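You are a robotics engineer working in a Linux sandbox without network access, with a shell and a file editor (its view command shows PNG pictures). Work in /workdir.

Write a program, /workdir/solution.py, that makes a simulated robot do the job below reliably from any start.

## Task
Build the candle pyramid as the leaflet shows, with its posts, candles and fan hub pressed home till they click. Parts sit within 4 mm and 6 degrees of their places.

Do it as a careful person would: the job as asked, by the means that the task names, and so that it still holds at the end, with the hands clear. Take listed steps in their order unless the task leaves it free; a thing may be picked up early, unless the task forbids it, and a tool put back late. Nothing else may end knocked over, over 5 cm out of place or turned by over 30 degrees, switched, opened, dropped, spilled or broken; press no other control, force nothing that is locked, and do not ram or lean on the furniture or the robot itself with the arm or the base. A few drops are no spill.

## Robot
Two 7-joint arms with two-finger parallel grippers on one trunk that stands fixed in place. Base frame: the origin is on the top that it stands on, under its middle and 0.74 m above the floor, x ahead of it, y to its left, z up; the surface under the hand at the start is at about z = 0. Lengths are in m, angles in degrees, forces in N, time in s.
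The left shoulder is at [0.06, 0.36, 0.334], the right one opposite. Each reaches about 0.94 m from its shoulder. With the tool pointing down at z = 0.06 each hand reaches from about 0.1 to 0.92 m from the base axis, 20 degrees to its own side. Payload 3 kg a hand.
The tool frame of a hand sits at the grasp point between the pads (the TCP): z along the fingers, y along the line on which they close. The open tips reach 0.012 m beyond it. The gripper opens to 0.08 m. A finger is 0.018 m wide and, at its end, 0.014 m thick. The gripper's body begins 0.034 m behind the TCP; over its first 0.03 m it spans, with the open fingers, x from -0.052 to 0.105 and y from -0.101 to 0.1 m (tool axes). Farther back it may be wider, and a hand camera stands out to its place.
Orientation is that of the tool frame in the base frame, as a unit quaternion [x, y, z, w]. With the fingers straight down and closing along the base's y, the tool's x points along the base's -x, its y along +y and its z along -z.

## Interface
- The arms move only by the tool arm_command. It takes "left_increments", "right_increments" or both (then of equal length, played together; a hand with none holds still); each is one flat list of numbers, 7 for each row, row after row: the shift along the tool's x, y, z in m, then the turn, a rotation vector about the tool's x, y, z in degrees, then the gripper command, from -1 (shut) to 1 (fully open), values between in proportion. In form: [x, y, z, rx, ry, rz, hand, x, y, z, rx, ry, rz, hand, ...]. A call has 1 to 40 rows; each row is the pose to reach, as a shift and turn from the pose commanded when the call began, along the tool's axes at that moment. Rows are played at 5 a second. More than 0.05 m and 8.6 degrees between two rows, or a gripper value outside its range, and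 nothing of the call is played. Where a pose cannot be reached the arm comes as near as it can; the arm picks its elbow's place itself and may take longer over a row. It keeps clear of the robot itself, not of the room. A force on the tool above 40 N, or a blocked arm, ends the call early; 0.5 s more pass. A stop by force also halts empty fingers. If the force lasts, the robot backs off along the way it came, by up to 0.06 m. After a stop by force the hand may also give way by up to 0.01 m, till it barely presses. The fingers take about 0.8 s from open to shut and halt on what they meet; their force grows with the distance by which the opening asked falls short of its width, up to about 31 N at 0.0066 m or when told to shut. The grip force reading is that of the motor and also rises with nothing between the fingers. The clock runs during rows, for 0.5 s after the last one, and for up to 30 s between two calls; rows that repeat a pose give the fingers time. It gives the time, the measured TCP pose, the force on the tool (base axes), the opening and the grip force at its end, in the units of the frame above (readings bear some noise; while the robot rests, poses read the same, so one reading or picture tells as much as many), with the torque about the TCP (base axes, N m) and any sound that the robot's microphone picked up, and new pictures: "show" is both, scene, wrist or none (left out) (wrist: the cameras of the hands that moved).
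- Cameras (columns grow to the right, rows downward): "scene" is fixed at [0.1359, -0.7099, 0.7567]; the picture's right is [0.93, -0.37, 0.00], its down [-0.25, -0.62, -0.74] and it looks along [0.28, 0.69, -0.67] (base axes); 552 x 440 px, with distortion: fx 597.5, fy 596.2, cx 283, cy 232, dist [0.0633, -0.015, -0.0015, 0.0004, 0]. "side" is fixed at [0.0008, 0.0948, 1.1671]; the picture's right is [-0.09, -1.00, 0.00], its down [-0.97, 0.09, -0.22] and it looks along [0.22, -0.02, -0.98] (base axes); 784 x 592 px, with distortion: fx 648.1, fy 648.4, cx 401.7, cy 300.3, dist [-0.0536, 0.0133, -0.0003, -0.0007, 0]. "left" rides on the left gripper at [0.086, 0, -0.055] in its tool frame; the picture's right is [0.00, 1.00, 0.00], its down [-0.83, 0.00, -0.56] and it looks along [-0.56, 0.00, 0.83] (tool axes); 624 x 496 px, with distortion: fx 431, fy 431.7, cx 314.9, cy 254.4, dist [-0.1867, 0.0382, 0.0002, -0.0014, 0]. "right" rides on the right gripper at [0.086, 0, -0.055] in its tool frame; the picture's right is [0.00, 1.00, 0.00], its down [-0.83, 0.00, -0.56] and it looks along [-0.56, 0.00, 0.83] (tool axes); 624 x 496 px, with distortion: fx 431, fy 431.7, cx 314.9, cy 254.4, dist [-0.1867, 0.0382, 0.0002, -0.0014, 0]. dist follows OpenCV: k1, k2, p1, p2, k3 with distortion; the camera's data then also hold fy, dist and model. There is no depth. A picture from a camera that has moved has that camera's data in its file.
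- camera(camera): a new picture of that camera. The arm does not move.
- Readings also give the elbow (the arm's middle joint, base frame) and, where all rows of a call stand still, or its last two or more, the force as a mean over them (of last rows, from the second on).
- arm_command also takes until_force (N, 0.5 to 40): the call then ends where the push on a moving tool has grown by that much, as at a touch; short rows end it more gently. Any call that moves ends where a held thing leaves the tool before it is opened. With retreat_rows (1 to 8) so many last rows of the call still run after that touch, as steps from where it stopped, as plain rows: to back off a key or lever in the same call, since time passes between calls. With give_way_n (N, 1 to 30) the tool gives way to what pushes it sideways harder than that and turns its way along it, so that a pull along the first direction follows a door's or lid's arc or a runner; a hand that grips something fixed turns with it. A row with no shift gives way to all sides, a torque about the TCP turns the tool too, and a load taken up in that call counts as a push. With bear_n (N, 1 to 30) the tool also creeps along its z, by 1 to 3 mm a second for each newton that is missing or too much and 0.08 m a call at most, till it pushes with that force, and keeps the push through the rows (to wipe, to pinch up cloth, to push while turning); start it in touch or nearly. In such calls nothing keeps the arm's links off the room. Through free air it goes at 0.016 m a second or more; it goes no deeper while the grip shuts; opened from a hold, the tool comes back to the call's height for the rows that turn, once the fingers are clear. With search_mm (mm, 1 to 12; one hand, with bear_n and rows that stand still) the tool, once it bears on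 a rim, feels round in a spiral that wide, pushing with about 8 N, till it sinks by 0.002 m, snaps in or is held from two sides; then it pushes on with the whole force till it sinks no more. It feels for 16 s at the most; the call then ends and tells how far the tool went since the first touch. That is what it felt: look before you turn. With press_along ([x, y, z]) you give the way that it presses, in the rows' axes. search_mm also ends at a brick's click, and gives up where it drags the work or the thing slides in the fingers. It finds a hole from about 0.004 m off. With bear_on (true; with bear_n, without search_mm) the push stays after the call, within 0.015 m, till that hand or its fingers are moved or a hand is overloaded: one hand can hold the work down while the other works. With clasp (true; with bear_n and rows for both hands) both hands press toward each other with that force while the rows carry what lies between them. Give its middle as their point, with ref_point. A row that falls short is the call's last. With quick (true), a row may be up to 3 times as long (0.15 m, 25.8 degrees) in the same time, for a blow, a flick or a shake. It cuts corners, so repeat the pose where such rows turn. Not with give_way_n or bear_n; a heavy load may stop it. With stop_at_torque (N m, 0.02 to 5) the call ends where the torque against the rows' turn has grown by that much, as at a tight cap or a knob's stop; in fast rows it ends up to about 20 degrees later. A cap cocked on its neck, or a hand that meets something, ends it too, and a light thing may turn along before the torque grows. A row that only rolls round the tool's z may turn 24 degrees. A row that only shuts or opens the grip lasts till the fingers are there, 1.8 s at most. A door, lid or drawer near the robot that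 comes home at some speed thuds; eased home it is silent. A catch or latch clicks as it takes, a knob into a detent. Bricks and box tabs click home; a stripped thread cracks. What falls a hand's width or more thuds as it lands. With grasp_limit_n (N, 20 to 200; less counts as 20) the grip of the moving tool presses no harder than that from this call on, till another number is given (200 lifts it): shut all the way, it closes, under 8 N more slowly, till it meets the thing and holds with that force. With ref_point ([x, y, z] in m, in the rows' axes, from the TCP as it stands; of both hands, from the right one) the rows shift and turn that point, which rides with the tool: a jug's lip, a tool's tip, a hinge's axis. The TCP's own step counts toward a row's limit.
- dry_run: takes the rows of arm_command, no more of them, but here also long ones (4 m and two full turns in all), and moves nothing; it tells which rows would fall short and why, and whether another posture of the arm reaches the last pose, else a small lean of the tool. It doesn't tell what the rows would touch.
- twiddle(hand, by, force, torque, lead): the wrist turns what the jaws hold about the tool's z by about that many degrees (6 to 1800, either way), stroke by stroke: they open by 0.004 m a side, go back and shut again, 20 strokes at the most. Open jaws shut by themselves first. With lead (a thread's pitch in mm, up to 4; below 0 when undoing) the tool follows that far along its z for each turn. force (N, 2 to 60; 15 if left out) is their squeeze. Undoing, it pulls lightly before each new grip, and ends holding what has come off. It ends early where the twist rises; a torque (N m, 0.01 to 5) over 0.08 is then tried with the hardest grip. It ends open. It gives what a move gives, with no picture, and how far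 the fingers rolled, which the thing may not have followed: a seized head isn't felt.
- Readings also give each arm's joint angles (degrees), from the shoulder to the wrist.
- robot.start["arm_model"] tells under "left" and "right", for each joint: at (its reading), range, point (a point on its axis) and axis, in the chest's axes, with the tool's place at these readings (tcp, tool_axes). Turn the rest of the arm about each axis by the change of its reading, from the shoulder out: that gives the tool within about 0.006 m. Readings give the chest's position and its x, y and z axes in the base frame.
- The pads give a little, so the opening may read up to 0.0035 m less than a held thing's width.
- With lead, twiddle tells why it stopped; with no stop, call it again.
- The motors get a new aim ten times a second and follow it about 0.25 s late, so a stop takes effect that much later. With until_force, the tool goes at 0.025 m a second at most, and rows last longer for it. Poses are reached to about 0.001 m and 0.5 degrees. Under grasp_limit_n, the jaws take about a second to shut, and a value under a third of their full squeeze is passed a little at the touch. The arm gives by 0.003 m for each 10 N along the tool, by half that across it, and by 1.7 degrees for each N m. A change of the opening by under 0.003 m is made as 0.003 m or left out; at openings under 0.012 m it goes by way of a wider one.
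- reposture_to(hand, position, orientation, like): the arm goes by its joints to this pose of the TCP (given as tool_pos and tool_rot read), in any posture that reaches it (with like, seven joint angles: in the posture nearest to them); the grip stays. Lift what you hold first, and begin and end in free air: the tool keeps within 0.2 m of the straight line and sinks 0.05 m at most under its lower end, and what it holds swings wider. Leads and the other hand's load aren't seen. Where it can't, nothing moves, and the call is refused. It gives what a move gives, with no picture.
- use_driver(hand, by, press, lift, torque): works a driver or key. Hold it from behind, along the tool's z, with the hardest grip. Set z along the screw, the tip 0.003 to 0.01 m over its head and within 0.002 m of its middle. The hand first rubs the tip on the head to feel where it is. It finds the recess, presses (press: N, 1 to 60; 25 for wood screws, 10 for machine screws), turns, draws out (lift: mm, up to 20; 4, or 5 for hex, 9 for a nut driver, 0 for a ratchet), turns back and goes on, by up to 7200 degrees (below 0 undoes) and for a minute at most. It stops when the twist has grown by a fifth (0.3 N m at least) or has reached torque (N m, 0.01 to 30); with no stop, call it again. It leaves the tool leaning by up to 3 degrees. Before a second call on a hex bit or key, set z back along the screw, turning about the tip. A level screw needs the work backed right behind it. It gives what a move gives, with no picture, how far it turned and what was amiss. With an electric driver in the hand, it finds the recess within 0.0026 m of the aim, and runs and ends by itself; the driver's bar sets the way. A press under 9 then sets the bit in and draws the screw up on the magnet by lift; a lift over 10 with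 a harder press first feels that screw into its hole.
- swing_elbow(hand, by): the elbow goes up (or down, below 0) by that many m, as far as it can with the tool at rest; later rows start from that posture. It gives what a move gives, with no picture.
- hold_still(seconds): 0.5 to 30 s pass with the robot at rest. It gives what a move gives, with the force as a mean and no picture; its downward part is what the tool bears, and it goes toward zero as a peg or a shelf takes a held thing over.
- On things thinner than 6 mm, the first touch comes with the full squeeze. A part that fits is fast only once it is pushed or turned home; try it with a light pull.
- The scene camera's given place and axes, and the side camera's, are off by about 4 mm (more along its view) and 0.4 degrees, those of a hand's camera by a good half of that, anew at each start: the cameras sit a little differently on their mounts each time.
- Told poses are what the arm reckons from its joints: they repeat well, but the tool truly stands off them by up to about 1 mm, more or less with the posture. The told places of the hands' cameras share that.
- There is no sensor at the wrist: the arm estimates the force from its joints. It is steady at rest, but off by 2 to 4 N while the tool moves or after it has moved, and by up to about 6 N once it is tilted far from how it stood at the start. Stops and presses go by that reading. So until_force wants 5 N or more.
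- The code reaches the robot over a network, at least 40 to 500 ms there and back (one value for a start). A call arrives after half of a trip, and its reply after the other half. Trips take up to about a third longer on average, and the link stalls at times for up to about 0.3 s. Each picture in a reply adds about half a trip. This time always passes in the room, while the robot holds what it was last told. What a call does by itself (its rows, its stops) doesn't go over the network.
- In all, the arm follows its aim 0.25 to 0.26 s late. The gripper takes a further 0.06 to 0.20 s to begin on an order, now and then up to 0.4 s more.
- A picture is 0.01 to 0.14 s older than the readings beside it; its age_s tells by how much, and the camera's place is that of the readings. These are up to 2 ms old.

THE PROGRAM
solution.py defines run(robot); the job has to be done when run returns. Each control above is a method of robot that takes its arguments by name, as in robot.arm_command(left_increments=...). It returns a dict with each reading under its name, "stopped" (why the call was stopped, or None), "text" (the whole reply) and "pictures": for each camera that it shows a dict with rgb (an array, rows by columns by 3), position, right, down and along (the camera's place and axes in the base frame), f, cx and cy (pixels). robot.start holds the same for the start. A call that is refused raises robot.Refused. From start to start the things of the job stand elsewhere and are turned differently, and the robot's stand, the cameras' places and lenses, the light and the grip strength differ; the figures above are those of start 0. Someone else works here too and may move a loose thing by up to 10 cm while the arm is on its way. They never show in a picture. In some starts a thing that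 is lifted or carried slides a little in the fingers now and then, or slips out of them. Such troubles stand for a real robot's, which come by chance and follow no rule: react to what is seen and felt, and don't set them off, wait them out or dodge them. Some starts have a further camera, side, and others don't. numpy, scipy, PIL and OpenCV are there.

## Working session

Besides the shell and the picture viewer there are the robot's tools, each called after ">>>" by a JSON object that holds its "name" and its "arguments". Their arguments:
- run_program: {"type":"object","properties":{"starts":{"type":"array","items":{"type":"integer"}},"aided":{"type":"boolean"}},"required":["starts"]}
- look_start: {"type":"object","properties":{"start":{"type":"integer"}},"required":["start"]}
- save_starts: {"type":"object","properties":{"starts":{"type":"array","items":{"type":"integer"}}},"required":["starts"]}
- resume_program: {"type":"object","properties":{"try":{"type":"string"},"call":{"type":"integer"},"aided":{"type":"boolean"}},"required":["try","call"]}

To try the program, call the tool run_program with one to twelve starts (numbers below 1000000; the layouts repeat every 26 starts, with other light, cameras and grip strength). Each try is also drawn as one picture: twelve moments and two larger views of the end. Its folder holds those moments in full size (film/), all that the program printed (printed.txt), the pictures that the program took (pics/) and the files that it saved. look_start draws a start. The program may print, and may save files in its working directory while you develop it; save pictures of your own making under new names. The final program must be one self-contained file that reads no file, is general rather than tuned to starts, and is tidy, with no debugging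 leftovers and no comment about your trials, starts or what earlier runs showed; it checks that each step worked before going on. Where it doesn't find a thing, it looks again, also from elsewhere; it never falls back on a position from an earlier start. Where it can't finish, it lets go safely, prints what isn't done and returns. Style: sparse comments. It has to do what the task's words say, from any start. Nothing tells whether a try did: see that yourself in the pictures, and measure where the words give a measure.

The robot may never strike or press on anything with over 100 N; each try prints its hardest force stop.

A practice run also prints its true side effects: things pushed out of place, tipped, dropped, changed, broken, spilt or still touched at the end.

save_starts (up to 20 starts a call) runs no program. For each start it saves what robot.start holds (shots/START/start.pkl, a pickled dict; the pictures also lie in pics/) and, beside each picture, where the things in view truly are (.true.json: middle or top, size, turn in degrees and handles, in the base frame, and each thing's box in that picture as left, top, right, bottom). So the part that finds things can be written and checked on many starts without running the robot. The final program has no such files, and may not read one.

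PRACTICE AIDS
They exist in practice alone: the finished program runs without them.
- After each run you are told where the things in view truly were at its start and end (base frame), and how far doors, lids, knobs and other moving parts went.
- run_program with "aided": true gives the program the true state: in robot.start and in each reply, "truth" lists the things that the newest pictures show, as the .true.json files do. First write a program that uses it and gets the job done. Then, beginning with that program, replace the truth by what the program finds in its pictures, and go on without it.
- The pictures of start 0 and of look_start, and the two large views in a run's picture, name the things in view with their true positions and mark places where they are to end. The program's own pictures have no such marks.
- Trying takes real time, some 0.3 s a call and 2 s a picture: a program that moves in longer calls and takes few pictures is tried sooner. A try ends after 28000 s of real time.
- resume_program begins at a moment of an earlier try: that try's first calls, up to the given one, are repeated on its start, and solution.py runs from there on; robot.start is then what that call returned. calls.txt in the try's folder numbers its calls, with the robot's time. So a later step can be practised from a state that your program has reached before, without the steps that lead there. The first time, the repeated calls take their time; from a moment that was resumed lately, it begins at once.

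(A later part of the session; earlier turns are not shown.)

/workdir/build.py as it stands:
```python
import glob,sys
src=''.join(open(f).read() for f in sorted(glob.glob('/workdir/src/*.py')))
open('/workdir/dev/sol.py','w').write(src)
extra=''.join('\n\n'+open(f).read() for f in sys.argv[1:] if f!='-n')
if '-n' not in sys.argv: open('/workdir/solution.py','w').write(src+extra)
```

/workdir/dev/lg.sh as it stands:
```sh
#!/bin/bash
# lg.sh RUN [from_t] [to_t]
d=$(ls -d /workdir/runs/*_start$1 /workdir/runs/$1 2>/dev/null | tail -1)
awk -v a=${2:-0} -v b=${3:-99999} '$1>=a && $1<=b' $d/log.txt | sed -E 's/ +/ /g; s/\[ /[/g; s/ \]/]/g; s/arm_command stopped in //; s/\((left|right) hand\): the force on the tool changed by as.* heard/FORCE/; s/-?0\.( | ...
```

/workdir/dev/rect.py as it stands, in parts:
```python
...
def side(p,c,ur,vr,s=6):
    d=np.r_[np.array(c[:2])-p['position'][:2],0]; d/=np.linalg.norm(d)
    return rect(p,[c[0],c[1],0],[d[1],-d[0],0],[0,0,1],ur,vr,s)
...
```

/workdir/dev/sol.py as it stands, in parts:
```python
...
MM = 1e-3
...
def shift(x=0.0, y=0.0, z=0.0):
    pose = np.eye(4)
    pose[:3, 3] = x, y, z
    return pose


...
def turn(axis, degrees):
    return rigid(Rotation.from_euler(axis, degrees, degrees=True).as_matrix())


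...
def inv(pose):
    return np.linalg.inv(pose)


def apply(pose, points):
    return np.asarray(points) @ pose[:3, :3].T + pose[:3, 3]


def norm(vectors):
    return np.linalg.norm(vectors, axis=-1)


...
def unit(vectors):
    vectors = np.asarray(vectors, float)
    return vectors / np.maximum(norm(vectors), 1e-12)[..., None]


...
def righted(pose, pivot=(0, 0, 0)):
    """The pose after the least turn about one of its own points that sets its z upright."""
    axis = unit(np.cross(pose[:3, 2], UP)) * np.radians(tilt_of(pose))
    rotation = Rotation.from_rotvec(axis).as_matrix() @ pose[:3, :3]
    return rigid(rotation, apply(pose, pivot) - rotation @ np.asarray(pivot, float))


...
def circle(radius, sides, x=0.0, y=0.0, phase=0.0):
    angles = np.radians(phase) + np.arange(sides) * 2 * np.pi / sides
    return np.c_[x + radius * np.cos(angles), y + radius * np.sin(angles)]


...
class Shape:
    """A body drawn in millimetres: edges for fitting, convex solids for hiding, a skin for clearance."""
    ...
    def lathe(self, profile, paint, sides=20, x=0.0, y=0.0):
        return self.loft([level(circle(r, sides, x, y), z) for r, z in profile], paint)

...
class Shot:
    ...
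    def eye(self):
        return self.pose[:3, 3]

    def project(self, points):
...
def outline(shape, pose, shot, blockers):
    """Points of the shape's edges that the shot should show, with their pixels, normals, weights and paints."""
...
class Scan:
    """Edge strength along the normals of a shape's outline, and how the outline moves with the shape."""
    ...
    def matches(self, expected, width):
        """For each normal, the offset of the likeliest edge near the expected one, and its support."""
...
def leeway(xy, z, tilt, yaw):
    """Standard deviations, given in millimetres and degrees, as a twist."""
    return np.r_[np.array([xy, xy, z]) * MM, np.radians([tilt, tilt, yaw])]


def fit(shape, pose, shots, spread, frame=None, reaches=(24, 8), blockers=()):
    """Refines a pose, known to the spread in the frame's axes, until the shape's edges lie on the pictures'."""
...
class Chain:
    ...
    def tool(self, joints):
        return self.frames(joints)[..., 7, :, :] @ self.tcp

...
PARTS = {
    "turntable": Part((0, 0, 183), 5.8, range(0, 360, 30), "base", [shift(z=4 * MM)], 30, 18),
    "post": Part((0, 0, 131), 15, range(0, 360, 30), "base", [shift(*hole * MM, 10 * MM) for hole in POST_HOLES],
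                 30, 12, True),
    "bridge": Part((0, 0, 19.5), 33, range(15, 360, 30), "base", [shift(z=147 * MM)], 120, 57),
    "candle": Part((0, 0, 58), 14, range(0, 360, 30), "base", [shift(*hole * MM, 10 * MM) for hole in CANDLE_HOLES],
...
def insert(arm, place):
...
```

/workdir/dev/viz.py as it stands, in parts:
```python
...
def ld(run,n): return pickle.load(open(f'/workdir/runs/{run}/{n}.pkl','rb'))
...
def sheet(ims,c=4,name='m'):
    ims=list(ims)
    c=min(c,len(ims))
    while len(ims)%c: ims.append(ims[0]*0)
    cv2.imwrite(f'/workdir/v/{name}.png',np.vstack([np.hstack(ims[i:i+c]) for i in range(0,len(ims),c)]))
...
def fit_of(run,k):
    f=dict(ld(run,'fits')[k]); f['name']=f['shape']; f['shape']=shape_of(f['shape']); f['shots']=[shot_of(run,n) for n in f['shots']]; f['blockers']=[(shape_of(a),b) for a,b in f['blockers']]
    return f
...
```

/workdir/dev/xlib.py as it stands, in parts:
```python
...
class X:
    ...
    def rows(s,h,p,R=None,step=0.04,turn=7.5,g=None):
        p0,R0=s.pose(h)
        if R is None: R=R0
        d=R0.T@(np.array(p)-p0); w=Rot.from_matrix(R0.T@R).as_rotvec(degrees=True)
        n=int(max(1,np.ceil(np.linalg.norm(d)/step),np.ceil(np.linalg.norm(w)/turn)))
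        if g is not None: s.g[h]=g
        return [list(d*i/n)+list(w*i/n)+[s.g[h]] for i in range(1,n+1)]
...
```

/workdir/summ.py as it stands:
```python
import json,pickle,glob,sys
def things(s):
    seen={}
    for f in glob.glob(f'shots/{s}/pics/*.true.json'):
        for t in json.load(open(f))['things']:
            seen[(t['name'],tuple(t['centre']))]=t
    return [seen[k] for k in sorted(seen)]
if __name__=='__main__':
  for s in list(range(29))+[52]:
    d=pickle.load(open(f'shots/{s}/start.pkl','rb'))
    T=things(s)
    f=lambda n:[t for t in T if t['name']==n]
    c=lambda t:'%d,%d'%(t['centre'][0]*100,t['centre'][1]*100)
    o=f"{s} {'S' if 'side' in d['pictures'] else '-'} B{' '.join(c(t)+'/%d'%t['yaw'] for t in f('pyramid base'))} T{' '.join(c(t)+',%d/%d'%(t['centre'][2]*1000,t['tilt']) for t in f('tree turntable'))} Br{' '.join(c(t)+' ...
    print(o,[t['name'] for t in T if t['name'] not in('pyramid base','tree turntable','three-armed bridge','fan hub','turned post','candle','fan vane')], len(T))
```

```bash
cd /workdir && bash dev/lg.sh 013_start27 120 480 | grep -v " snap [0-9]" | head -130
```

```text
 124.8 c50 calibrate q0.69 [70 76. 71. 74. 65. 68. 69. 65.] [395.8 53.2 -0.6] [28.9 0 0] lens [-2.08, -3.02, 1.28, -0.18, 0.08, -0.04]
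 124.8 c50 survey 12 missing []
 139.3 c56 f0 inspect turntable [20, 21] q0.66 d [1.1 0.5 -1.4 -1. 0.2 0.4] -> [213.9 186.7 0.7] [76.3 0.1 0.1]
 139.3 c56 take TAKE turntable right cost 0.2 grasp [0 0 186.] [-150 0 -180] open 18
 151.6 c61 f1 still_there turntable [22] q0.71 d [-0.7 1. -1.3 0.1 -0.3 -0.3] -> [212.7 186.3 -0.6] [76.1 -0.2 0.1]
 158.7 c65 f2 hold turntable [23] q0.62 d [0.7 0.3 -0.9 0 0 -0.2] -> pad [-0.8 0 3.9] pitch 0.0 roll -0.0 w 5.9
 158.7 c65 put PUT turntable cost 0.1 [395.8 53.2 3.4] [28.9 0 0]
 164.6 c67 f3 hold turntable [24] q0.64 d [-0.1 0.1 -0.1 0 0.1 -0.2] -> pad [-1.1 0.1 3.9] pitch 0.1 roll -0.0 w 5.9
 164.6 c67 f4 check_seat base [24] q0.78 d [1. 0.4 0.9 0 0 0] -> [396.4 54. 0.4] [28.9 0 0]
 178.6 c71 f5 hold turntable [25] q0.65 d [-0.1 0 0 0 0 -0.1] -> pad [-1.1 0.1 3.9] pitch 0.1 roll -0.0 w 5.9
 178.6 c71 f6 check_seat base [25] q0.76 d [-0.5 0.2 -0.9 0 0.1 0] -> [395.9 53.9 -0.5] [29. 0 0]
 185.1 c72 off [0.7 -0.2 -1.2 -0.1 -0.1 -0.2] F [1.2 0.3 1.8] w 5.9
 188.7 c75 f7 check_seat base [26] q0.78 d [-0.1 0 0.3 0 0 0] -> [395.8 53.8 -0.2] [29. 0.1 -0.1]
 188.7 c75 f8 check_seat turntable [26] q0.68 d [0 0 0 0.2 -0.4 -0.2] -> [395.8 53.8 3.7] [28.8 -0.3 0.2]
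 188.7 c75 f9 put turntable [26] q0.69 d [0 0 -1. -0.1 0.2 -0.1] -> [395.8 53.8 2.7] [28.7 -0.1 0.1]
 188.7 c75 take TAKE post right cost 0.5 grasp [0 0 134.] [-90 0 180] open 27
 193.9 c78 f10 still_there rack [27] q0.48 d [0.9 -0.5 -0.6 0.3 0 -0.1] -> [378. 304.3 -0.7] [-92.9 0 0.2]
 193.9 c78 f11 still_there post [27] q0.38 d [-0.1 -0.1 0 0.2 -0.1 0] -> [375.3 254.5 9.3] [-92.9 0 0.4]
 209.3 c83 f12 hold post [28] q0.49 d [0.1 -0.5 1.9 0.4 0 0] -> pad [1.4 0 1.1] pitch -0.4 roll -0.0 w 14.0
 209.3 c83 put PUT post cost 0.3 [364.9 2.4 9.8] [119. 0.1 0.1]
 217.8 c85 f13 hold post [29] q0.56 d [-0.1 -0.1 0.3 0.2 0 0] -> pad [2. -0.1 0.8] pitch -0.6 roll -0.0 w 14.0
 217.8 c85 f14 check_seat base [29] q0.80 d [-1.2 -0.8 0.8 0 0 0] -> [395.1 52.5 0.5] [29. 0.1 -0.1]
 217.8 c85 f15 check_seat turntable [29] q0.72 d [0 0 0 -0.1 0.1 -0.3] -> [395.1 52.5 3.5] [28.4 0 0]
 230.2 c89 f16 hold post [30] q0.55 d [0 -0.2 0 -0.1 0 0] -> pad [2. -0.1 0.7] pitch -0.5 roll 0.0 w 14.0
 230.2 c89 f17 check_seat base [30] q0.83 d [0.5 0.3 -1.4 -0.1 -0.1 0] -> [395.4 53. -0.9] [28.9 0 -0.2]
 230.2 c89 f18 check_seat turntable [30] q0.61 d [-0.2 -0.1 0 0.4 0.5 -0.4] -> [395.2 52.9 2.1] [28. 0.4 0.3]
 230.2 c90 ! row 12 FORCE None F [-0.3, 1.6, 0.8] z 0.1442
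 235.5 c90 off [1. -0.6 3.3 0 -0.3 0.2] F [-0.3 1.6 0.8] w 14.0
 235.5 c91 ! row 8 FORCE snap F [2.4, 2.0, 1.6] z 0.1425
 237.8 c91 off [0 -1.9 1.6 -0.1 0 -0.5] F [2.4 2. 1.6] w 14.0
 242.3 c95 f19 check_seat base [31] q0.64 d [-3. -2.2 0.2 0 0.2 -1.8] -> [393.9 49.6 -0.7] [27.2 0.2 -0.2]
 242.3 c95 f20 check_seat turntable [31] q0.64 d [0 0 0 -0.3 -0.6 0.6] -> [393.7 49.5 2.3] [26.8 0 0]
 242.3 c95 f21 put post [31] q0.46 d [0.1 -0.5 1.1 0.4 -0.1 0.6] -> [361.8 -0.5 10.7] [117.8 0.1 0.6]
 242.3 c95 take TAKE post right cost 0.4 grasp [0 0 134.] [-120 0 -180] open 27
 252.6 c99 f22 still_there rack [32] q0.47 d [-0.2 0 0.8 -0.3 0.1 0.3] -> [378. 304.5 0.1] [-92.6 0.1 0]
 252.6 c99 f23 still_there post [32] q0.38 d [0 -0.1 0 0.6 -0.4 -0.2] -> [377.9 304.5 10.1] [-92.8 -0.3 0.6]
 268.0 c104 f24 hold post [33] q0.49 d [-0.1 -0.4 0.8 0.3 -0.2 -0.1] -> pad [1.2 -0.1 2.2] pitch -0.3 roll -0.0 w 14.0
 268.0 c104 put PUT post cost 0.2 [453.8 46.7 9.2] [-92.8 -0.3 -0.1]
 272.0 c106 f25 hold post [34] q0.56 d [-0.1 -0.1 0.2 0.1 -0.1 -0.1] -> pad [1.6 -0.1 1.9] pitch -0.5 roll -0.0 w 14.0
 272.0 c106 f26 check_seat base [34] q0.69 d [1.7 -0.4 1.2 -0.1 -0.2 -0.1] -> [395.6 50 0.5] [27.1 0 -0.3]
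 272.0 c106 f27 check_seat turntable [34] q0.69 d [0 0 0 0.4 0.1 -0.5] -> [395.4 49.9 3.5] [26.2 -0.1 0.3]
 284.8 c110 f28 hold post [35] q0.53 d [-0.1 -0.2 0 -0.1 0 -0.1] -> pad [1.6 -0.1 2.] pitch -0.4 roll -0.0 w 14.0
 284.8 c110 f29 check_seat base [35] q0.72 d [-0.4 0.2 -1.4 0 -0.1 -0.1] -> [395.1 50.1 -0.9] [27. -0.1 -0.3]
 284.8 c110 f30 check_seat turntable [35] q0.58 d [-0.1 -0.2 0 -0.5 0.2 0.4] -> [394.9 49.7 2.1] [26.5 0 -0.2]
 284.8 c111 ! row 12 FORCE None F [-0.4, 0.3, 1.8] z 0.1451
 290.0 c111 off [-0.9 0.2 2.8 0.1 -0.2 0.2] F [-0.4 0.3 1.8] w 14.0
 290.0 c112 ! row 8 FORCE snap F [-1.9, 1.1, 2.7] z 0.1438
 292.3 c112 off [-1. 0.2 1.5 0.4 0 0] F [-1.9 1.1 2.7] w 14.0
 297.3 c116 f31 check_seat base [36] q0.58 d [1.3 -0.8 -0.1 -0.1 -0.1 -0.7] -> [396.6 49.9 -1.] [26.3 -0.3 -0.4]
 297.3 c116 f32 check_seat turntable [36] q0.64 d [0 0 0 0.3 0.1 0] -> [396.4 49.6 2.] [25.8 -0.1 0]
 297.3 c116 f33 put post [36] q0.47 d [-0.1 -0.4 1.1 0.2 -0.1 -0.6] -> [456. 46.2 10.6] [-94.4 -0.3 0.7]
 297.3 c116 take TAKE post right cost 1.0 grasp [0 0 134.] [30 0 180] open 27
 303.8 c119 f34 still_there rack [37] q0.55 d [-0.6 -1.2 -0.4 0.1 0 -0.1] -> [376.8 305.2 -0.3] [-92.8 0.1 0.1]
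 303.8 c119 f35 still_there post [37] q0.41 d [0.1 0 0 -0.3 0.5 0] -> [379.3 355. 9.8] [-92.8 0.6 -0.3]
 318.6 c124 f36 hold post [38] q0.46 d [0.9 1.4 0.6 0.2 0.2 -0.1] -> pad [1.7 0 2.4] pitch -0.1 roll -0.3 w 14.0
 318.6 c124 put PUT post cost 0.4 [370 103.8 8.6] [-63.7 -0.4 0.3]
 323.1 c126 f37 hold post [39] q0.50 d [0.1 -0.1 0.3 -0.2 0.1 -0.1] -> pad [2.1 0 2.1] pitch -0.3 roll -0.3 w 14.0
 323.1 c126 f38 check_seat base [39] q0.68 d [-0.8 1.2 1.3 0.2 0.1 0.2] -> [395.3 50.7 0.3] [26.5 -0.2 -0.3]
 323.1 c126 f39 check_seat turntable [39] q0.69 d [0 0 0 -0.1 0 0.6] -> [395.1 50.4 3.2] [26.6 0 0]
 335.6 c130 f40 hold post [40] q0.48 d [0.2 0.1 0.1 0 0 -0.1] -> pad [2.3 0 2.] pitch -0.3 roll -0.2 w 14.0
 335.6 c130 f41 check_seat base [40] q0.74 d [-0.2 -0.2 -0.9 0.1 0 0] -> [395.2 50.4 -0.7] [26.4 -0.2 -0.2]
 335.6 c130 f42 check_seat turntable [40] q0.56 d [-0.1 0 0 0 0.5 -1.] -> [394.9 50.1 2.3] [25.6 0.5 0.1]
 335.6 c131 ! row 12 FORCE None F [0.5, 0.9, 2.4] z 0.1452
 340.9 c131 off [-0.3 1.1 3.1 0 -0.1 0] F [0.5 0.9 2.4] w 14.0
 340.9 c132 ! row 8 FORCE snap F [1.9, -0.2, -0.6] z 0.1424
 343.3 c132 off [-0.6 0.3 0.3 0.2 0.2 0.2] F [1.9 -0.2 -0.6] w 14.0
 347.7 c136 f43 check_seat base [41] q0.56 d [-1. 2.7 0 0.1 0.1 1.4] -> [393.1 52.4 -0.7] [27.8 -0.1 -0.1]
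 347.7 c136 f44 check_seat turntable [41] q0.60 d [0 0 0 -0.1 -0.6 0.5] -> [392.8 52.1 2.3] [27.4 0.1 0.1]
 347.7 c136 f45 put post [41] q0.41 d [0.5 0.2 0.8 -0.2 0.5 -0.5] -> [365.5 105.2 10.1] [-62.7 0.4 -0.1]
 360.0 c143 f46 inspect bridge [42, 43] q0.73 d [0 0.7 0 0.1 -0.1 0] -> [427.2 530.3 -0.3] [53.5 -0.2 0.1]
 360.0 c143 take TAKE bridge left cost 1.3 grasp [0 0 22.5] [165. 0 180] open 45
 365.5 c146 f47 still_there bridge [44] q0.73 d [0.4 -0.5 -1.1 -0.1 0.2 0] -> [427.9 530.3 -1.5] [53.5 0 -0.1]
 373.1 c150 f48 hold bridge [45] q0.53 d [-0.5 0.3 -0.5 0.7 0.5 0.1] -> pad [0.3 -0.1 3.5] pitch 0.7 roll 0.5 w 32.4
 373.1 c150 put PUT bridge cost 1.1 [392.8 52.6 146.3] [-92.2 0 0.1]
 378.6 c152 f49 hold bridge [46] q0.51 d [-0.1 0 0 0 0 0] -> pad [0.4 0 3.5] pitch 0.7 roll 0.5 w 32.4
 378.6 c152 f50 check_seat base [46] q0.60 d [2. 0.4 1.3 -0.1 0 -0.1] -> [394.7 53.7 0.7] [27.7 0 -0.2]
 378.6 c152 f51 check_seat turntable [46] q0.66 d [0 -0.1 0 0.9 -0.8 0.4] -> [394.5 53.4 3.6] [27.7 -0.7 0.9]
 384.8 c155 f52 hold bridge [47] q0.51 d [0 0 0 0 0 0] -> pad [0.4 0 3.5] pitch 0.7 roll 0.5 w 32.4
 384.8 c155 f53 check_seat base [47] q0.60 d [-0.1 0.1 -0.3 -0.1 0 0] -> [394.6 53.8 0.4] [27.8 0 -0.3]
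 384.8 c155 f54 check_seat turntable [47] q0.66 d [0 -0.1 0 0.1 -0.1 -0.2] -> [394.3 53.4 3.3] [27.6 -0.8 1.]
 395.0 c156 off [1.3 -0.1 -0.2 -0.1 0 0.1] F [0.3 -4.4 3.4] w 32.4
 398.6 c159 f55 check_seat base [48] q0.53 d [0.3 -0.2 -0.3 0.1 0 0] -> [394.9 53.7 0.1] [27.7 0 -0.2]
 398.6 c159 f56 check_seat turntable [48] q0.69 d [0 0 0 -0.1 -0.1 0.1] -> [394.6 53.3 3.] [27.6 -0.9 1.]
 398.6 c159 f57 put bridge [48] q0.57 d [0.8 0 -1.2 -0.1 0.3 -0.1] -> [394.6 53.2 145.8] [-92.3 0.2 0]
 398.6 c159 take TAKE candle right cost 1.1 grasp [0 0 61.] [0 0 180] open 26
 412.3 c164 f58 still_there rack [49] q0.68 d [1.1 0 0.2 -0.3 -0.1 0.1] -> [376.8 304.1 -0.1] [-92.6 0 -0.2]
 412.3 c164 f59 still_there candle [49] q0.73 d [-0.2 0.2 0 0.2 -0.8 -0.1] -> [324.8 256.6 10.2] [-92.7 -0.8 0]
 424.7 c169 f60 hold candle [50] q0.81 d [-0.9 0.5 -1.3 0.5 0.4 0] -> pad [-0.5 0 4.3] pitch -0.4 roll -0.5 w 13.3
 424.7 c169 put PUT candle cost 1.0 [438.7 123.1 10] [57.7 0.1 -0.1]
 431.0 c171 f61 hold candle [51] q0.77 d [0 -0.1 -0.1 -0.1 -0.1 0] -> pad [-0.7 0 4.4] pitch -0.3 roll -0.4 w 13.3
 431.0 c171 f62 check_seat base [51] q0.59 d [-1. -0.7 0.9 -0.1 0.1 0.1] -> [394.4 52.7 1.] [27.8 0 -0.3]
 431.0 c171 f63 check_seat turntable [51] q0.68 d [0 0 0 0.1 -0.8 -0.1] -> [394. 52.2 3.9] [27.7 -1.6 0.9]
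 443.3 c175 f64 hold candle [52] q0.78 d [0.7 -0.1 0.8 -0.2 -1. 0] -> pad [-0.9 0 3.6] pitch 0.7 roll -0.2 w 13.3
 443.3 c175 f65 check_seat base [52] q0.40 d [-0.5 -1.1 -0.8 0 -0.1 0.4] -> [394.4 51.5 0.2] [28.2 -0.1 -0.3]
 443.3 c175 f66 check_seat turntable [52] q0.57 d [0 0 0 0 -1.2 -0.2] -> [394.1 51. 3.1] [27.9 -3. 0.9]
 447.6 c176 off [1.3 -0.3 0.9 -0.1 -0.4 -0.1] F [-1.4 -1.2 6.] w 13.3
 447.6 c177 ! row 6 FORCE snap F [0.5, -1.6, 1.7] z 0.0715
 449.5 c177 off [1.3 -0.5 -0.2 0 -0.6 -0.3] F [0.5 -1.6 1.7] w 13.3
 454.0 c181 f67 check_seat base [53] q0.51 d [0.7 1.1 -0.5 0.2 0 -0.5] -> [394.5 52.8 -0.4] [27.8 -0.1 -0.2]
 454.0 c181 f68 check_seat turntable [53] q0.54 d [-0.1 0 0 1. -0.4 0.5] -> [394.1 52.3 2.6] [27.9 -3.4 2.]
 454.0 c181 f69 put candle [53] q0.73 d [-0.3 0 0.7 0.1 -1.1 -0.3] -> [438. 121.9 10.3] [57.5 -1.1 -0.1]
 454.0 c181 take TAKE candle right cost 1.2 grasp [0 0 61.] [0 0 180] open 26
 456.3 c183 REFUSED reposture_to it found no way there; nothing moved [63.7 40.8 5.7 84.3 -4.2 55.3 -17.]
 458.1 c185 REFUSED reposture_to it found no way there; nothing moved [64. 43.3 5.2 84.6 -4.2 52.4 -17.]
 460.0 c187 REFUSED reposture_to it found no way there; nothing moved [64. 43.3 5.2 84.6 -4.2 52.4 -17.]
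 462.8 c189 REFUSED reposture_to it found no way there; nothing moved [64. 43.3 5.2 84.6 -4.2 52.4 -17.]
 462.8 c189 SETBACK the right arm found no way to [0.3 0.3 0.1]
 462.8 c189 take TAKE candle right cost 1.2 grasp [0 0 61.] [0 0 180] open 26
 464.4 c191 REFUSED reposture_to it found no way there; nothing moved [67.5 53.5 2.9 66. -2.4 60.5 -17.]
 464.4 c192 REFUSED reposture_to it found no way there; nothing moved [67.4 51.2 3. 65.6 -2.4 63.3 -17.]
 467.2 c194 REFUSED reposture_to it found no way there; nothing moved [67.5 53.5 2.9 66. -2.4 60.5 -17.]
 469.8 c196 REFUSED reposture_to it found no way there; nothing moved [67.4 51.2 3. 65.6 -2.4 63.3 -17.]
 469.8 c196 SETBACK the right arm found no way to [0.3 0.4 0.1]
 469.8 c196 take TAKE candle right cost 1.2 grasp [0 0 61.] [30 0 180] open 26
 471.4 c198 REFUSED reposture_to it found no way there; nothing moved [67.3 43.2 0.9 84.6 -0.5 52.3 -49.]
 471.4 c199 REFUSED reposture_to it found no way there; nothing moved [67.3 40.6 1. 84.3 -0.5 55.2 -49.]
 476.9 c201 REFUSED reposture_to it found no way there; nothing moved [67.3 43.2 0.9 84.6 -0.5 52.3 -49.]
 479.4 c203 REFUSED reposture_to it found no way there; nothing moved [67.3 43.2 0.9 84.6 -0.5 52.3 -49.]
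 479.4 c203 SETBACK the right arm found no way to [0.3 0.3 0.1]
 479.4 c203 END cpu 74 ['t', 'b', 'c', 'p', 'p', 'p']
```

```bash
cd /workdir && cat dev/optshape.py dev/ba.py; python summ.py | cut -c1-200 | head -27
```

```text
import sys; sys.path.insert(0,'/workdir/dev')
from viz import *
def optimise(make,params,steps,items,rounds=3):
    # items: list of [pose, shots]
    def score(p,refit=False):
        sh=make(**p); tot=0
        for it in items:
            if refit:
                f=fit(sh,it[0],it[1],leeway(2,2,1,1),reaches=(8,)); it[0]=f.pose
            sc=Scan(sh,it[0],it[1],np.eye(4),3)
            tot+=(sc.matches(np.zeros(len(sc.weights)),0.9)[1]*sc.weights).sum()/sc.weights.sum()
        return tot/len(items)
    for r in range(rounds):
        best=score(params,True)
        for k,st in steps.items():
            for d in (st,-st,st/2,-st/2) if r else (2*st,-2*st,st,-st):
                while True:
                    p=dict(params); p[k]+=d; s=score(p)
                    if s>best+1e-5: best,params=s,p
                    else: break
        print(round(best,3),{k:round(v,2) for k,v in params.items()},flush=True)
    return params
import sys; sys.path.insert(0,'/workdir/dev')
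from viz import *
def obs(shape,pose,shot,blockers=()):
    pts=apply(inv(pose),outline(shape,pose,shot,blockers)[0]); sc=Scan(shape,pose,[shot],pose,4,blockers)
    off,sup=sc.matches(np.zeros(len(pts)),1.5); return pts,off,sup*sc.weights*(sup>.25),sc.motion,sc.lens_motion
def base_feats(p):
    F={}; r=norm(p[:,:2]); rad=np.c_[unit(p[:,:2]),0*r]; Z=np.tile(UP,(len(p),1))
    def add(n,m,d): F[n]=d*m[:,None]
    top=(r>99)&(p[:,2]>18); bot=(r>99)&(p[:,2]<4)
    add('Rtop',top,rad); add('Rbot',(r>99)&~top,rad); add('ztop',top,Z); add('zbot',bot,Z)
    for n,C,rr in (('ph',POST_HOLES,5),('ch',CANDLE_HOLES,8.3),('ring',CANDLE_HOLES,16.1),('mh',np.zeros((1,2)),4.3),('mr',np.zeros((1,2)),8)):
        d=p[:,None,:2]-C; k=norm(d).argmin(1); d=d[np.arange(len(p)),k]; m=(abs(norm(d)-rr)<.3)&(r<99)
        add(n+'_r',m,np.c_[unit(d),0*r]); add(n+'_z',m,Z)
        if len(C)>1: add(n+'_R',m,np.c_[unit(C[k]),0*r])
    return F
if __name__=='__main__':
    D=[]
    for run in ('013_start27','013_start8'):
        B=[p for k,p,_ in ld(run,'room') if k=='base'][0]; bl=[(SHAPES[k],p) for k,p,_ in ld(run,'room') if k!='base']
        LS={shot_of(run,n).hand:shot_of(run,n).lens for n in range(20,50)}
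        for n in range(20):
            s=shot_of(run,n); s.lens=LS[s.hand]; f=fit(SHAPES['base'],B,[s],leeway(2,2,.3,1),blockers=bl)
            if f.quality>.55:
                p,off,w,M,L=obs(SHAPES['base'],f.pose,s,bl)
                if w.sum()<80: continue
                F=base_feats(p*1000); J=np.stack([(M[:,:3]*v).sum(1)*MM for v in F.values()],1)
                D.append((run+s.hand,off+M@to_twist(inv(B)@f.pose),w,M,L,J,s,B)); print(run,n,s.hand,'dist %.2f'%norm(s.eye-B[:3,3]),'q%.2f'%f.quality,tw(inv(B)@f.pose))
    names=list(F); G=sorted({d[0] for d in D}); nP=len(names)+2; N=nP+12*len(G)+6*len(D)
    H=np.zeros((N,N)); g=np.zeros(N); rows=[]
    for i,(k,off,w,M,L,J,s,B) in enumerate(D):
        A=np.zeros((len(w),N)); A[:,:nP-2]=J; outer=np.abs(J[:,:2]).sum(1)>0; A[:,nP-2]=outer; A[:,nP-1]=~outer; j=nP+12*G.index(k); A[:,j:j+6]=M; A[:,j+6:j+12]=L; j=nP+12*len(G)+6*i; A[:,j:j+6]=L
        H+=A.T*w@A*4; g+=A.T@(w*off)*4; rows.append((A,off,w))
    sp=np.r_[np.ones(nP-2),.5,.5,np.tile(np.r_[leeway(5,3,.2,2),leeway(5,5,1,1)],len(G)),np.tile(leeway(.4,.4,.05,.05),len(D))]
    C=inv(H+np.diag(sp**-2.)); x=C@g
    for n,v,sd in zip(names+['bias_out','bias_in'],x,np.sqrt(np.diag(C))): print(n,'%.2f +- %.2f'%(v,sd),end=' | ')
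    print()
    for j,k in enumerate(G):
        v=x[nP+12*j:nP+12*j+12]; d=next(d for d in D if d[0]==k); print(k,ps(d[7]@from_twist(v[:6])),'lens',tw(d[6].lens.offset@from_twist(v[6:])))
    print('shot noise',x[nP+12*len(G):].reshape(-1,6).std(0)*([1000]*3+[57]*3),'rms px',np.sqrt(np.mean([np.average((A@x-o)**2,weights=w) for A,o,w in rows])))
0 S B37,10/-88 T13,9,100/0 Br41,52/0 H25,-8/0 P34,32/[] V16,-5 22,-26 35,-7 47,-31 47,-22 54,-7 [] 16
1 S B39,5/-91 T21,18,100/0 Br44,53/0 H16,2/0 P37,30/[] V20,-28 29,-20 35,-13 43,-33 46,-13 54,-30 [] 16
2 S B38,0/-90 T46,25,90/27 Br35,37/0 H22,-18/0 P28,19/[] V16,-6 34,-36 38,-21(30/2) 45,-21(30/2) 46,-34(20/29) 54,-24 [] 16
3 S B40,1/-97 T21,26,100/0 Br42,48/0 H15,3/0 P38,25/[] V18,-18 23,-33 30,-20 33,-36 48,-33 54,-19 [] 16
4 S B44,7/90 T75,-9,100/0 Br53,-40/0 H71,5/0 P48,-20/[] V29,29 34,40 41,47 45,26 62,40 66,26 [] 16
5 S B48,5/114 T40,-23,104/0 Br31,-41/0 H68,0/0 P47,-21/[] V31,29 37,45 47,35(30/2) 63,37 66,25 69,14 [] 16
6 S B44,5/86 T73,-5,100/0 Br38,-42/0 H63,8/0 P47,-20/[] V25,38 32,26(30/2) 46,28(30/2) 47,45 63,18 64,39 [] 16
7 S B34,0/-86 T33,20,104/0 Br34,42/0 H20,-21/0 P25,20/[] V17,-5 30,-36 38,-33(30/2) 39,-19 52,-37 52,-17 [] 16
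8 S B36,3/-6 T45,25,104/0 Br35,46/0 H23,-16/0 P37,24/[] V15,-12 31,-36 31,-21(30/2) 38,-21(30/2) 41,-40 47,-19 [] 16
9 S B59,-7/-170 T46,-28,104/0 Br58,-47/0 H62,14/0 P54,-28/[] V29,19 36,32 45,11 46,28(30/2) 53,28(30/2) 59,29 [] 16
10 S B34,0/-89 T47,24,90/27 Br30,48/0 H15,-22/0 P26,25/[] V14,2 26,-39 27,-26(21/20) 38,-17 51,-42 54,-22 [] 16
11 S B39,1/-2 T43,22,104/0 Br25,41/0 H17,-25/0 P35,23/[] V16,-4 27,-41 38,-17 43,-37(30/2) 50,-17 55,-35 [] 16
12 S B28,48/92 T33,68,104/0 Br58,92/0 H28,32/0 P25,69/[] V21,19 28,12 36,17(30/2) 49,25(9/150) 52,11 55,23 [] 16
13 S B36,11/-173 T37,36,104/0 Br50,54/0 H18,-24/0 P29,34/[] V19,-7 30,-32 42,-18 46,-6(30/2) 54,-26 60,-10 [] 16
14 S B34,1/-90 T15,19,100/0 Br35,46/0 H17,-15/0 P36,21/[] V24,-32 37,-34(30/2) 40,-16 44,-34(30/2) 52,-40 54,-21 [] 16
15 S B52,2/-13 T48,-21,104/0 Br55,-40/0 H45,41/0 P56,-21/[] V31,31 31,44 39,26(30/2) 49,21 56,46 64,34 [] 16
16 S B36,0/-94 T37,38,90/27 Br30,47/0 H10,-8/0 P24,24/[] V22,-32 24,-18 33,-33 45,-19 48,-42 54,-25 [] 16
17 S B35,0/-89 T34,21,104/0 Br55,39/0 H12,0/0 P27,24/[] V20,-24 29,-34 30,-21 39,-16 51,-39 54,-24 [] 16
18 S B49,-5/90 T51,-38,90/27 Br40,-47/0 H69,-8/0 P63,-26/[] V32,28 34,11 43,32 50,11 62,27 64,11 [] 16
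19 S B31,0/4 T28,20,104/0 Br25,39/0 H14,-18/0 P20,20/[] V11,0 19,-42 30,-44 43,-19 48,-41 50,-26 [] 16
20 S B38,-8/82 T48,26,100/0 Br33,29/0 H45,-25/0 P35,12/[] V15,-17 20,-42 28,-30(30/2) 30,-42(30/2) 45,-52 54,-37 [] 16
21 S B38,2/-85 T18,22,100/0 Br36,44/0 H11,-12/0 P34,22/[] V20,-31 28,-35 31,-21(30/2) 38,-21(30/2) 51,-36 52,-17 [] 16
22 S B48,5/85 T61,-12,100/0 Br68,-28/0 H31,26/0 P46,-16/[] V33,37 42,25 45,44 53,40(30/2) 63,3 64,36 [] 16
23 S B38,0/-92 T39,25,104/0 Br45,44/0 H15,10/0 P31,30/[] V14,-16 17,-25 26,-37(20/24) 37,-16 45,-41 52,-17 [] 16
24 S B36,10/-90 T18,24,100/0 Br46,60/0 H18,6/0 P37,30/[] V18,-12 22,-27 31,-22(30/2) 46,-31 48,-7 54,-19 [] 16
25 S B51,6/87 T47,-15,104/0 Br41,-37/0 H79,12/0 P55,-16/[] V31,34 36,46 41,28(30/2) 54,48 66,31 69,5 [] 16
26 S B37,10/-88 T13,9,100/0 Br41,52/0 H25,-8/0 P34,32/[] V16,-5 22,-26 35,-7 47,-31 47,-22 54,-7 [] 16
```

```bash
cd /workdir && cat > dev/prof.py <<'EOF'
# silhouette radius residual as a function of height for lathe parts
import sys; sys.path.insert(0,'/workdir/dev')
from viz import *
kind=sys.argv[1]; rows=[]
for run in sys.argv[2:]:
    for k,f in enumerate(ld(run,'fits')):
        if f['kind']!=kind or f['who'] not in('hold','put','inspect','still_there'): continue
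        f=fit_of(run,k)
        for s in f['shots']:
            pose=f['out']
            if f['who']=='hold':
                h=inv(s.tool)@pose; pad=apply(h,np.array(PARTS[kind].pad)*MM)
                h=turn('y',180)@righted(turn('y',180)@h,np.array(PARTS[kind].pad)*MM); pose=s.tool@shift(*((0,0,.003)-pad))@h
            pts,px,nr,w,_=outline(f['shape'],pose,s,f['blockers']); sc=Scan(f['shape'],pose,[s],pose,5,f['blockers'])
            off,sup=sc.matches(np.zeros(len(pts)),2.5); p=apply(inv(pose),pts)*1000
            rad=np.c_[unit(p[:,:2]),0*p[:,0]]; gr=(sc.motion[:,:3]*rad).sum(1)*MM; gz=sc.motion[:,2]*MM
            for i in np.flatnonzero(sup>.15): rows.append((f['who']=='hold',p[i,2],norm(p[i,:2]),off[i],gr[i],gz[i],sup[i]*w[i]))
R=np.array(rows)
for hold in (0,1):
    print('hold' if hold else 'seated')
    for z0 in np.arange(0,205,4):
        m=(R[:,0]==hold)&(R[:,1]>=z0-.01)&(R[:,1]<z0+3.99)&(R[:,2]<9); side=m&(abs(R[:,4])>2*abs(R[:,5])); end=m&(abs(R[:,5])>.35*abs(R[:,4]))
        if side.sum()>8: print(' z%d r%.1f dr%.2f n%d'%(z0,np.median(R[side,2]),np.median(R[side,3]/R[side,4]),side.sum())+(' dz%.2f'%np.median(R[end,3]/R[end,5]) if end.sum()>8 else ''),end=';')
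    print()
EOF
python build.py -n; for k in post candle turntable; do echo $k; python dev/prof.py $k 013_start27 013_start8; done
```

```text
post
seated
 z12 r7.4 dr0.32 n156; z16 r7.5 dr0.48 n47; z20 r7.5 dr0.47 n68; z24 r7.4 dr0.56 n41; z32 r7.2 dr0.60 n192 dz0.21; z36 r6.2 dr1.23 n60; z40 r6.3 dr0.90 n61; z44 r6.3 dr0.29 n65; z48 r6.3 dr0.19 n48; z52 r6.3 dr0.18 n72; z56 r6.3 dr0.19 n72; z60 r6.3 dr0.17 n48; z64 r6.3 dr0.14 n72; z68 r6.3 dr0.15 n72; z72 r6.3 dr0.16 n48; z76 r6.3 dr0.15 n72; z80 r6.3 dr0.14 n48; z84 r6.3 dr0.13 n72; z88 r6.3 dr0.12 n69; z92 r6.3 dr0.13 n48; z96 r6.3 dr0.12 n71; z100 r6.3 dr0.12 n72; z104 r6.3 dr0.13 n46; z108 r6.3 dr0.29 n92; z112 r7.2 dr0.42 n121; z120 r6.1 dr-0.05 n43 dz0.14; z124 r7.4 dr0.28 n135 dz-0.09; z128 r7.5 dr0.36 n72; z132 r7.5 dr0.35 n48; z136 r7.4 dr0.33 n293 dz0.56; z140 r3.0 dr-0.01 n68; z144 r3.0 dr0.00 n80 dz0.12;
hold
 z0 r3.9 dr0.26 n95 dz-0.66; z12 r7.4 dr0.49 n367 dz-1.85; z16 r7.5 dr0.45 n72; z20 r7.5 dr0.47 n106; z24 r7.4 dr0.56 n66; z28 r6.0 dr-0.24 n84 dz0.58; z32 r7.2 dr0.42 n262 dz-0.18; z36 r6.3 dr0.72 n86; z40 r6.3 dr0.31 n92; z44 r6.3 dr0.18 n108; z48 r6.3 dr0.19 n71; z52 r6.3 dr0.14 n107; z56 r6.3 dr0.10 n108; z60 r6.3 dr0.16 n71; z64 r6.3 dr0.16 n107; z68 r6.3 dr0.10 n107; z72 r6.3 dr0.09 n70; z76 r6.3 dr0.08 n106; z80 r6.3 dr0.10 n71; z84 r6.3 dr0.08 n108; z88 r6.3 dr0.11 n108; z92 r6.3 dr0.10 n72; z96 r6.3 dr0.09 n108; z100 r6.3 dr0.10 n108; z104 r6.3 dr0.08 n72; z108 r6.5 dr0.20 n134; z112 r7.2 dr0.39 n118 dz1.94; z116 r6.0 dr0.45 n59 dz1.29; z120 r6.1 dr-0.35 n69 dz0.77; z136 r3.0 dr-0.03 n65 dz-0.23; z140 r3.0 dr-0.03 n101; z144 r3.0 dr-0.09 n30;
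candle
seated
 z12 r7.0 dr-0.08 n12; z20 r7.0 dr-0.06 n12; z24 r7.0 dr-0.07 n12; z32 r7.0 dr-0.07 n12; z40 r7.0 dr-0.07 n12; z44 r7.0 dr-0.09 n12; z52 r7.0 dr-0.06 n12; z56 r7.0 dr-0.06 n12; z64 r7.0 dr-0.03 n12; z68 r6.9 dr0.15 n10 dz0.35;
hold
 z0 r6.9 dr0.04 n36 dz-0.24; z4 r7.0 dr-0.06 n12; z8 r7.0 dr-0.10 n18; z12 r7.0 dr-0.06 n18; z16 r7.0 dr0.13 n12; z20 r7.0 dr0.12 n18; z24 r7.0 dr-0.03 n18; z28 r7.0 dr0.01 n12; z32 r7.0 dr-0.08 n18; z36 r7.0 dr-0.10 n12;
turntable
seated
 z24 r6.5 dr-0.21 n12; z28 r6.5 dr-0.13 n36; z32 r6.5 dr-0.06 n36; z36 r6.5 dr-0.02 n24; z40 r6.5 dr-0.03 n36; z44 r6.5 dr-0.04 n36; z48 r6.5 dr-0.07 n24; z52 r6.5 dr-0.09 n36; z56 r6.5 dr-0.07 n36; z60 r6.5 dr-0.08 n24; z64 r6.5 dr-0.07 n36; z68 r6.5 dr-0.02 n36; z72 r6.5 dr0.00 n24; z76 r6.5 dr-0.00 n36; z80 r6.5 dr-0.01 n24; z84 r6.5 dr0.00 n36; z88 r6.5 dr0.01 n35; z92 r6.5 dr-0.01 n24; z96 r6.5 dr-0.03 n36; z100 r6.5 dr0.02 n36; z104 r6.5 dr0.01 n24; z108 r6.5 dr-0.00 n32; z112 r6.5 dr0.00 n35; z116 r6.5 dr0.01 n24; z120 r6.5 dr-0.03 n34; z124 r6.4 dr0.01 n219 dz-0.54; z128 r2.9 dr0.15 n24; z132 r2.9 dr0.07 n40; z136 r2.9 dr0.03 n42; z140 r2.9 dr0.04 n26; z144 r2.9 dr0.04 n42; z148 r2.9 dr0.06 n41; z152 r2.9 dr0.08 n26; z156 r2.9 dr0.06 n40; z160 r2.9 dr0.06 n40; z164 r2.9 dr0.07 n41; z168 r2.9 dr0.07 n25; z172 r2.9 dr0.05 n38; z176 r2.9 dr0.07 n42; z180 r2.9 dr0.09 n28; z184 r2.9 dr0.08 n41; z188 r2.9 dr0.08 n40; z192 r2.9 dr0.05 n25; z196 r2.8 dr0.04 n58 dz-0.12;
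hold
 z24 r6.5 dr-0.31 n12; z28 r6.5 dr-0.17 n36; z32 r6.5 dr-0.02 n36; z36 r6.5 dr-0.04 n24; z40 r6.5 dr-0.05 n36; z44 r6.5 dr-0.07 n36; z48 r6.5 dr-0.07 n24; z52 r6.5 dr-0.04 n36; z56 r6.5 dr-0.06 n36; z60 r6.5 dr-0.05 n24; z64 r6.5 dr0.03 n36; z68 r6.5 dr-0.02 n36; z72 r6.5 dr-0.02 n24; z76 r6.5 dr-0.02 n36; z80 r6.5 dr-0.02 n24; z84 r6.5 dr0.02 n36; z88 r6.5 dr-0.04 n35; z92 r6.5 dr-0.05 n23; z96 r6.5 dr-0.01 n35; z100 r6.5 dr0.05 n32; z104 r6.5 dr-0.10 n24; z108 r6.5 dr-0.11 n36; z112 r6.5 dr-0.08 n36; z116 r6.5 dr-0.08 n24; z120 r6.5 dr-0.05 n35; z124 r6.4 dr0.03 n111 dz0.36; z128 r2.9 dr0.16 n16; z132 r2.9 dr0.05 n36; z136 r2.9 dr0.03 n36; z140 r2.9 dr0.05 n24; z144 r2.9 dr0.02 n36; z148 r2.9 dr0.03 n35; z152 r2.9 dr0.04 n22; z156 r2.9 dr0.08 n35; z160 r2.9 dr0.07 n36; z164 r2.9 dr0.08 n15;
```

```bash
cd /workdir && cat > dev/optpost.py <<'EOF'
import sys; sys.path.insert(0,'/workdir/dev')
from viz import *
def make(rp=4.1,c0=1.2,z0=12,rc=7.9,zc=24,rn=5.5,zn=28,rb=7.9,zb=34,zs=41,rs=6.5,zs2=107,zb2=115,zn2=121,zc2=125,z1=137,zt=149,ct=1.5):
    return Shape().lathe([(rp-c0,0),(rp,c0),(rp,z0),(rc,z0),(rc,zc),(rn,zn),(rb,zb),(rs,zs),(rs,zs2),(rb,zb2),(rn,zn2),(rc,zc2),(rc,z1),(3,z1),(3,zt-ct),(3-ct*.8,zt)],'pine',16)
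items=[]
for run in ('013_start27','013_start8'):
    for k,f in enumerate(ld(run,'fits')):
        if f['kind']=='post' and f['who'] in('hold','put'):
            f=fit_of(run,k); s=f['shots'][0]; pose=f['pose']
            if f['who']=='hold':
                if len(items)%2==0 and items and items[-1][3]=='hold': continue
                h=inv(s.tool)@f['out']; P=np.array(PARTS['post'].pad)*MM; pad=apply(h,P)
                pose=s.tool@shift(*((0,0,.003)-pad))@turn('y',180)@righted(turn('y',180)@h,P)
            items.append([pose,s,f['blockers'],f['who'],pose])
print(len(items))
import inspect as I
p={k:v.default for k,v in I.signature(make).parameters.items()}
def score(p,re=False):
    sh=make(**p); tot=0
    for it in items:
        if re:
            it[0]=(fit(sh,it[4],[it[1]],np.r_[.15*MM,.15*MM,.1*MM,np.radians([1,1,.1])],it[1].tool,(),it[2]) if it[3]=='hold' else fit(sh,it[4],[it[1]],leeway(1,.05,.5,.1),shift(*it[4][:3,3]),(),it[2])).pose
        sc=Scan(sh,it[0],[it[1]],np.eye(4),3,it[2])
        tot+=(sc.matches(np.zeros(len(sc.weights)),0.7)[1]*sc.weights).sum()/sc.weights.sum()
    return tot/len(items)
for r in range(2):
    best=score(p,True)
    for k in p:
        st=.2 if k[0]=='r' else .7
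        for d in (st,-st,st/2,-st/2):
            while True:
                q=dict(p); q[k]+=d; s=score(q)
                if s>best+2e-4: best,p=s,q
                else: break
    print(round(best,3),{k:round(v,2) for k,v in p.items()},flush=True)
sh=make(**p); ims=[]
for it in [items[0],next(i for i in items if i[3]=='put')]:
    for z in (20,125):
        s=it[1]; c=s.project(apply(it[0],(0,0,z*MM))); r=norm(s.project(apply(it[0],(0,0,z*MM))+.026*s.pose[:3,0])-c); S=400; k=S/2/r
        M=np.array([[-k,0,S/2+k*c[0]],[0,-k,S/2+k*c[1]]]); im=cv2.warpAffine(np.ascontiguousarray(s.rgb[:,:,::-1]),M,(S,S),flags=cv2.INTER_CUBIC)
        for u,v in outline(sh,it[0],s,it[2])[1]@M[:,:2].T+M[:,2]: cv2.circle(im,(int(u*16),int(v*16)),14,(255,0,0),-1,cv2.LINE_AA,4)
        ims.append(im)
sheet(ims,4)
EOF
time python dev/optpost.py
```

```text
13
0.498 {'rp': 4.0, 'c0': 1.2, 'z0': 11.3, 'rc': 8.0, 'zc': 24.7, 'rn': 5.4, 'zn': 28, 'rb': 7.9, 'zb': 34, 'zs': 43.8, 'rs': 6.5, 'zs2': 107.7, 'zb2': 115.7, 'zn2': 119.6, 'zc2': 125.35, 'z1': 137, 'zt': 148.3, 'ct': 1.5}
0.502 {'rp': 4.0, 'c0': 1.2, 'z0': 11.3, 'rc': 8.0, 'zc': 24.35, 'rn': 5.4, 'zn': 28, 'rb': 7.9, 'zb': 34, 'zs': 43.8, 'rs': 6.5, 'zs2': 107.7, 'zb2': 115.35, 'zn2': 119.6, 'zc2': 125.35, 'z1': 137, 'zt': 148.3, 'ct': 1.5}
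real	0m23.962s
user	0m23.810s
sys	0m0.344s
```

View /workdir/v/m.png

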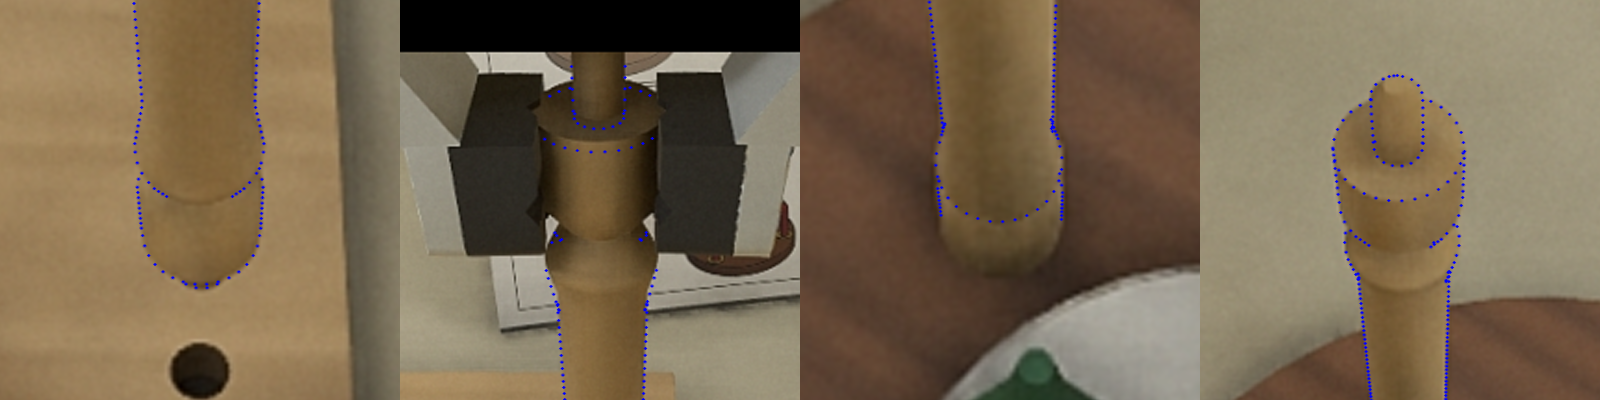

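```bash
cd /workdir && python -c "
from summ import *
seen=set()
for t in things(1):
    if t['name'] not in seen: print({k:v for k,v in t.items() if k not in('box',)})
    seen.add(t['name'])
for t in things(1):
    if t['name'] in('turned post','candle'): print(t['centre'])
"; ls runs/013_start27 | grep -v pkl; cat runs/013_start27/*.txt | grep -i "post" | head -12 | cut -c1-200
```

```text
{'name': 'candle', 'centre': [0.326, 0.257, 0.049], 'size': [0.014, 0.014, 0.078], 'yaw': -93.0, 'tilt': 0, 'foot_top_z': [0.01, 0.088]}
{'name': 'fan hub', 'centre': [0.169, 0.02, 0.027], 'size': [0.062, 0.072, 0.054], 'yaw': 68.0, 'tilt': 0, 'foot_top_z': [0.0, 0.054]}
{'name': 'fan vane', 'centre': [0.202, -0.284, 0.008], 'size': [0.097, 0.042, 0.033], 'yaw': 119.0, 'tilt': 32, 'foot_top_z': [-0.026, 0.041]}
{'name': 'pyramid base', 'centre': [0.396, 0.054, 0.011], 'size': [0.204, 0.204, 0.022], 'yaw': -91.0, 'tilt': 0, 'foot_top_z': [0.0, 0.022]}
{'name': 'three-armed bridge', 'centre': [0.441, 0.536, 0.011], 'size': [0.129, 0.113, 0.022], 'yaw': -66.0, 'tilt': 0, 'foot_top_z': [0.0, 0.022]}
{'name': 'tree turntable', 'centre': [0.214, 0.186, 0.1], 'size': [0.088, 0.088, 0.2], 'yaw': 76.0, 'tilt': 0, 'foot_top_z': [0.0, 0.2]}
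{'name': 'turned post', 'centre': [0.375, 0.255, 0.085], 'size': [0.015, 0.015, 0.149], 'yaw': -93.0, 'tilt': 0, 'foot_top_z': [0.01, 0.159]}
[0.326, 0.257, 0.049]
[0.328, 0.307, 0.049]
[0.33, 0.357, 0.049]
[0.375, 0.255, 0.085]
[0.378, 0.305, 0.085]
[0.38, 0.355, 0.085]
calls.txt
film
film.png
log.txt
pics
printed.txt
solution.py
3 5.7 s reposture_to
4 7.6 s reposture_to
6 10.0 s reposture_to
8 12.8 s reposture_to
10 15.6 s reposture_to
12 19.1 s reposture_to
13 21.5 s reposture_to
15 24.5 s reposture_to
17 28.1 s reposture_to
19 31.1 s reposture_to
21 37.2 s reposture_to
23 40.1 s reposture_to
```

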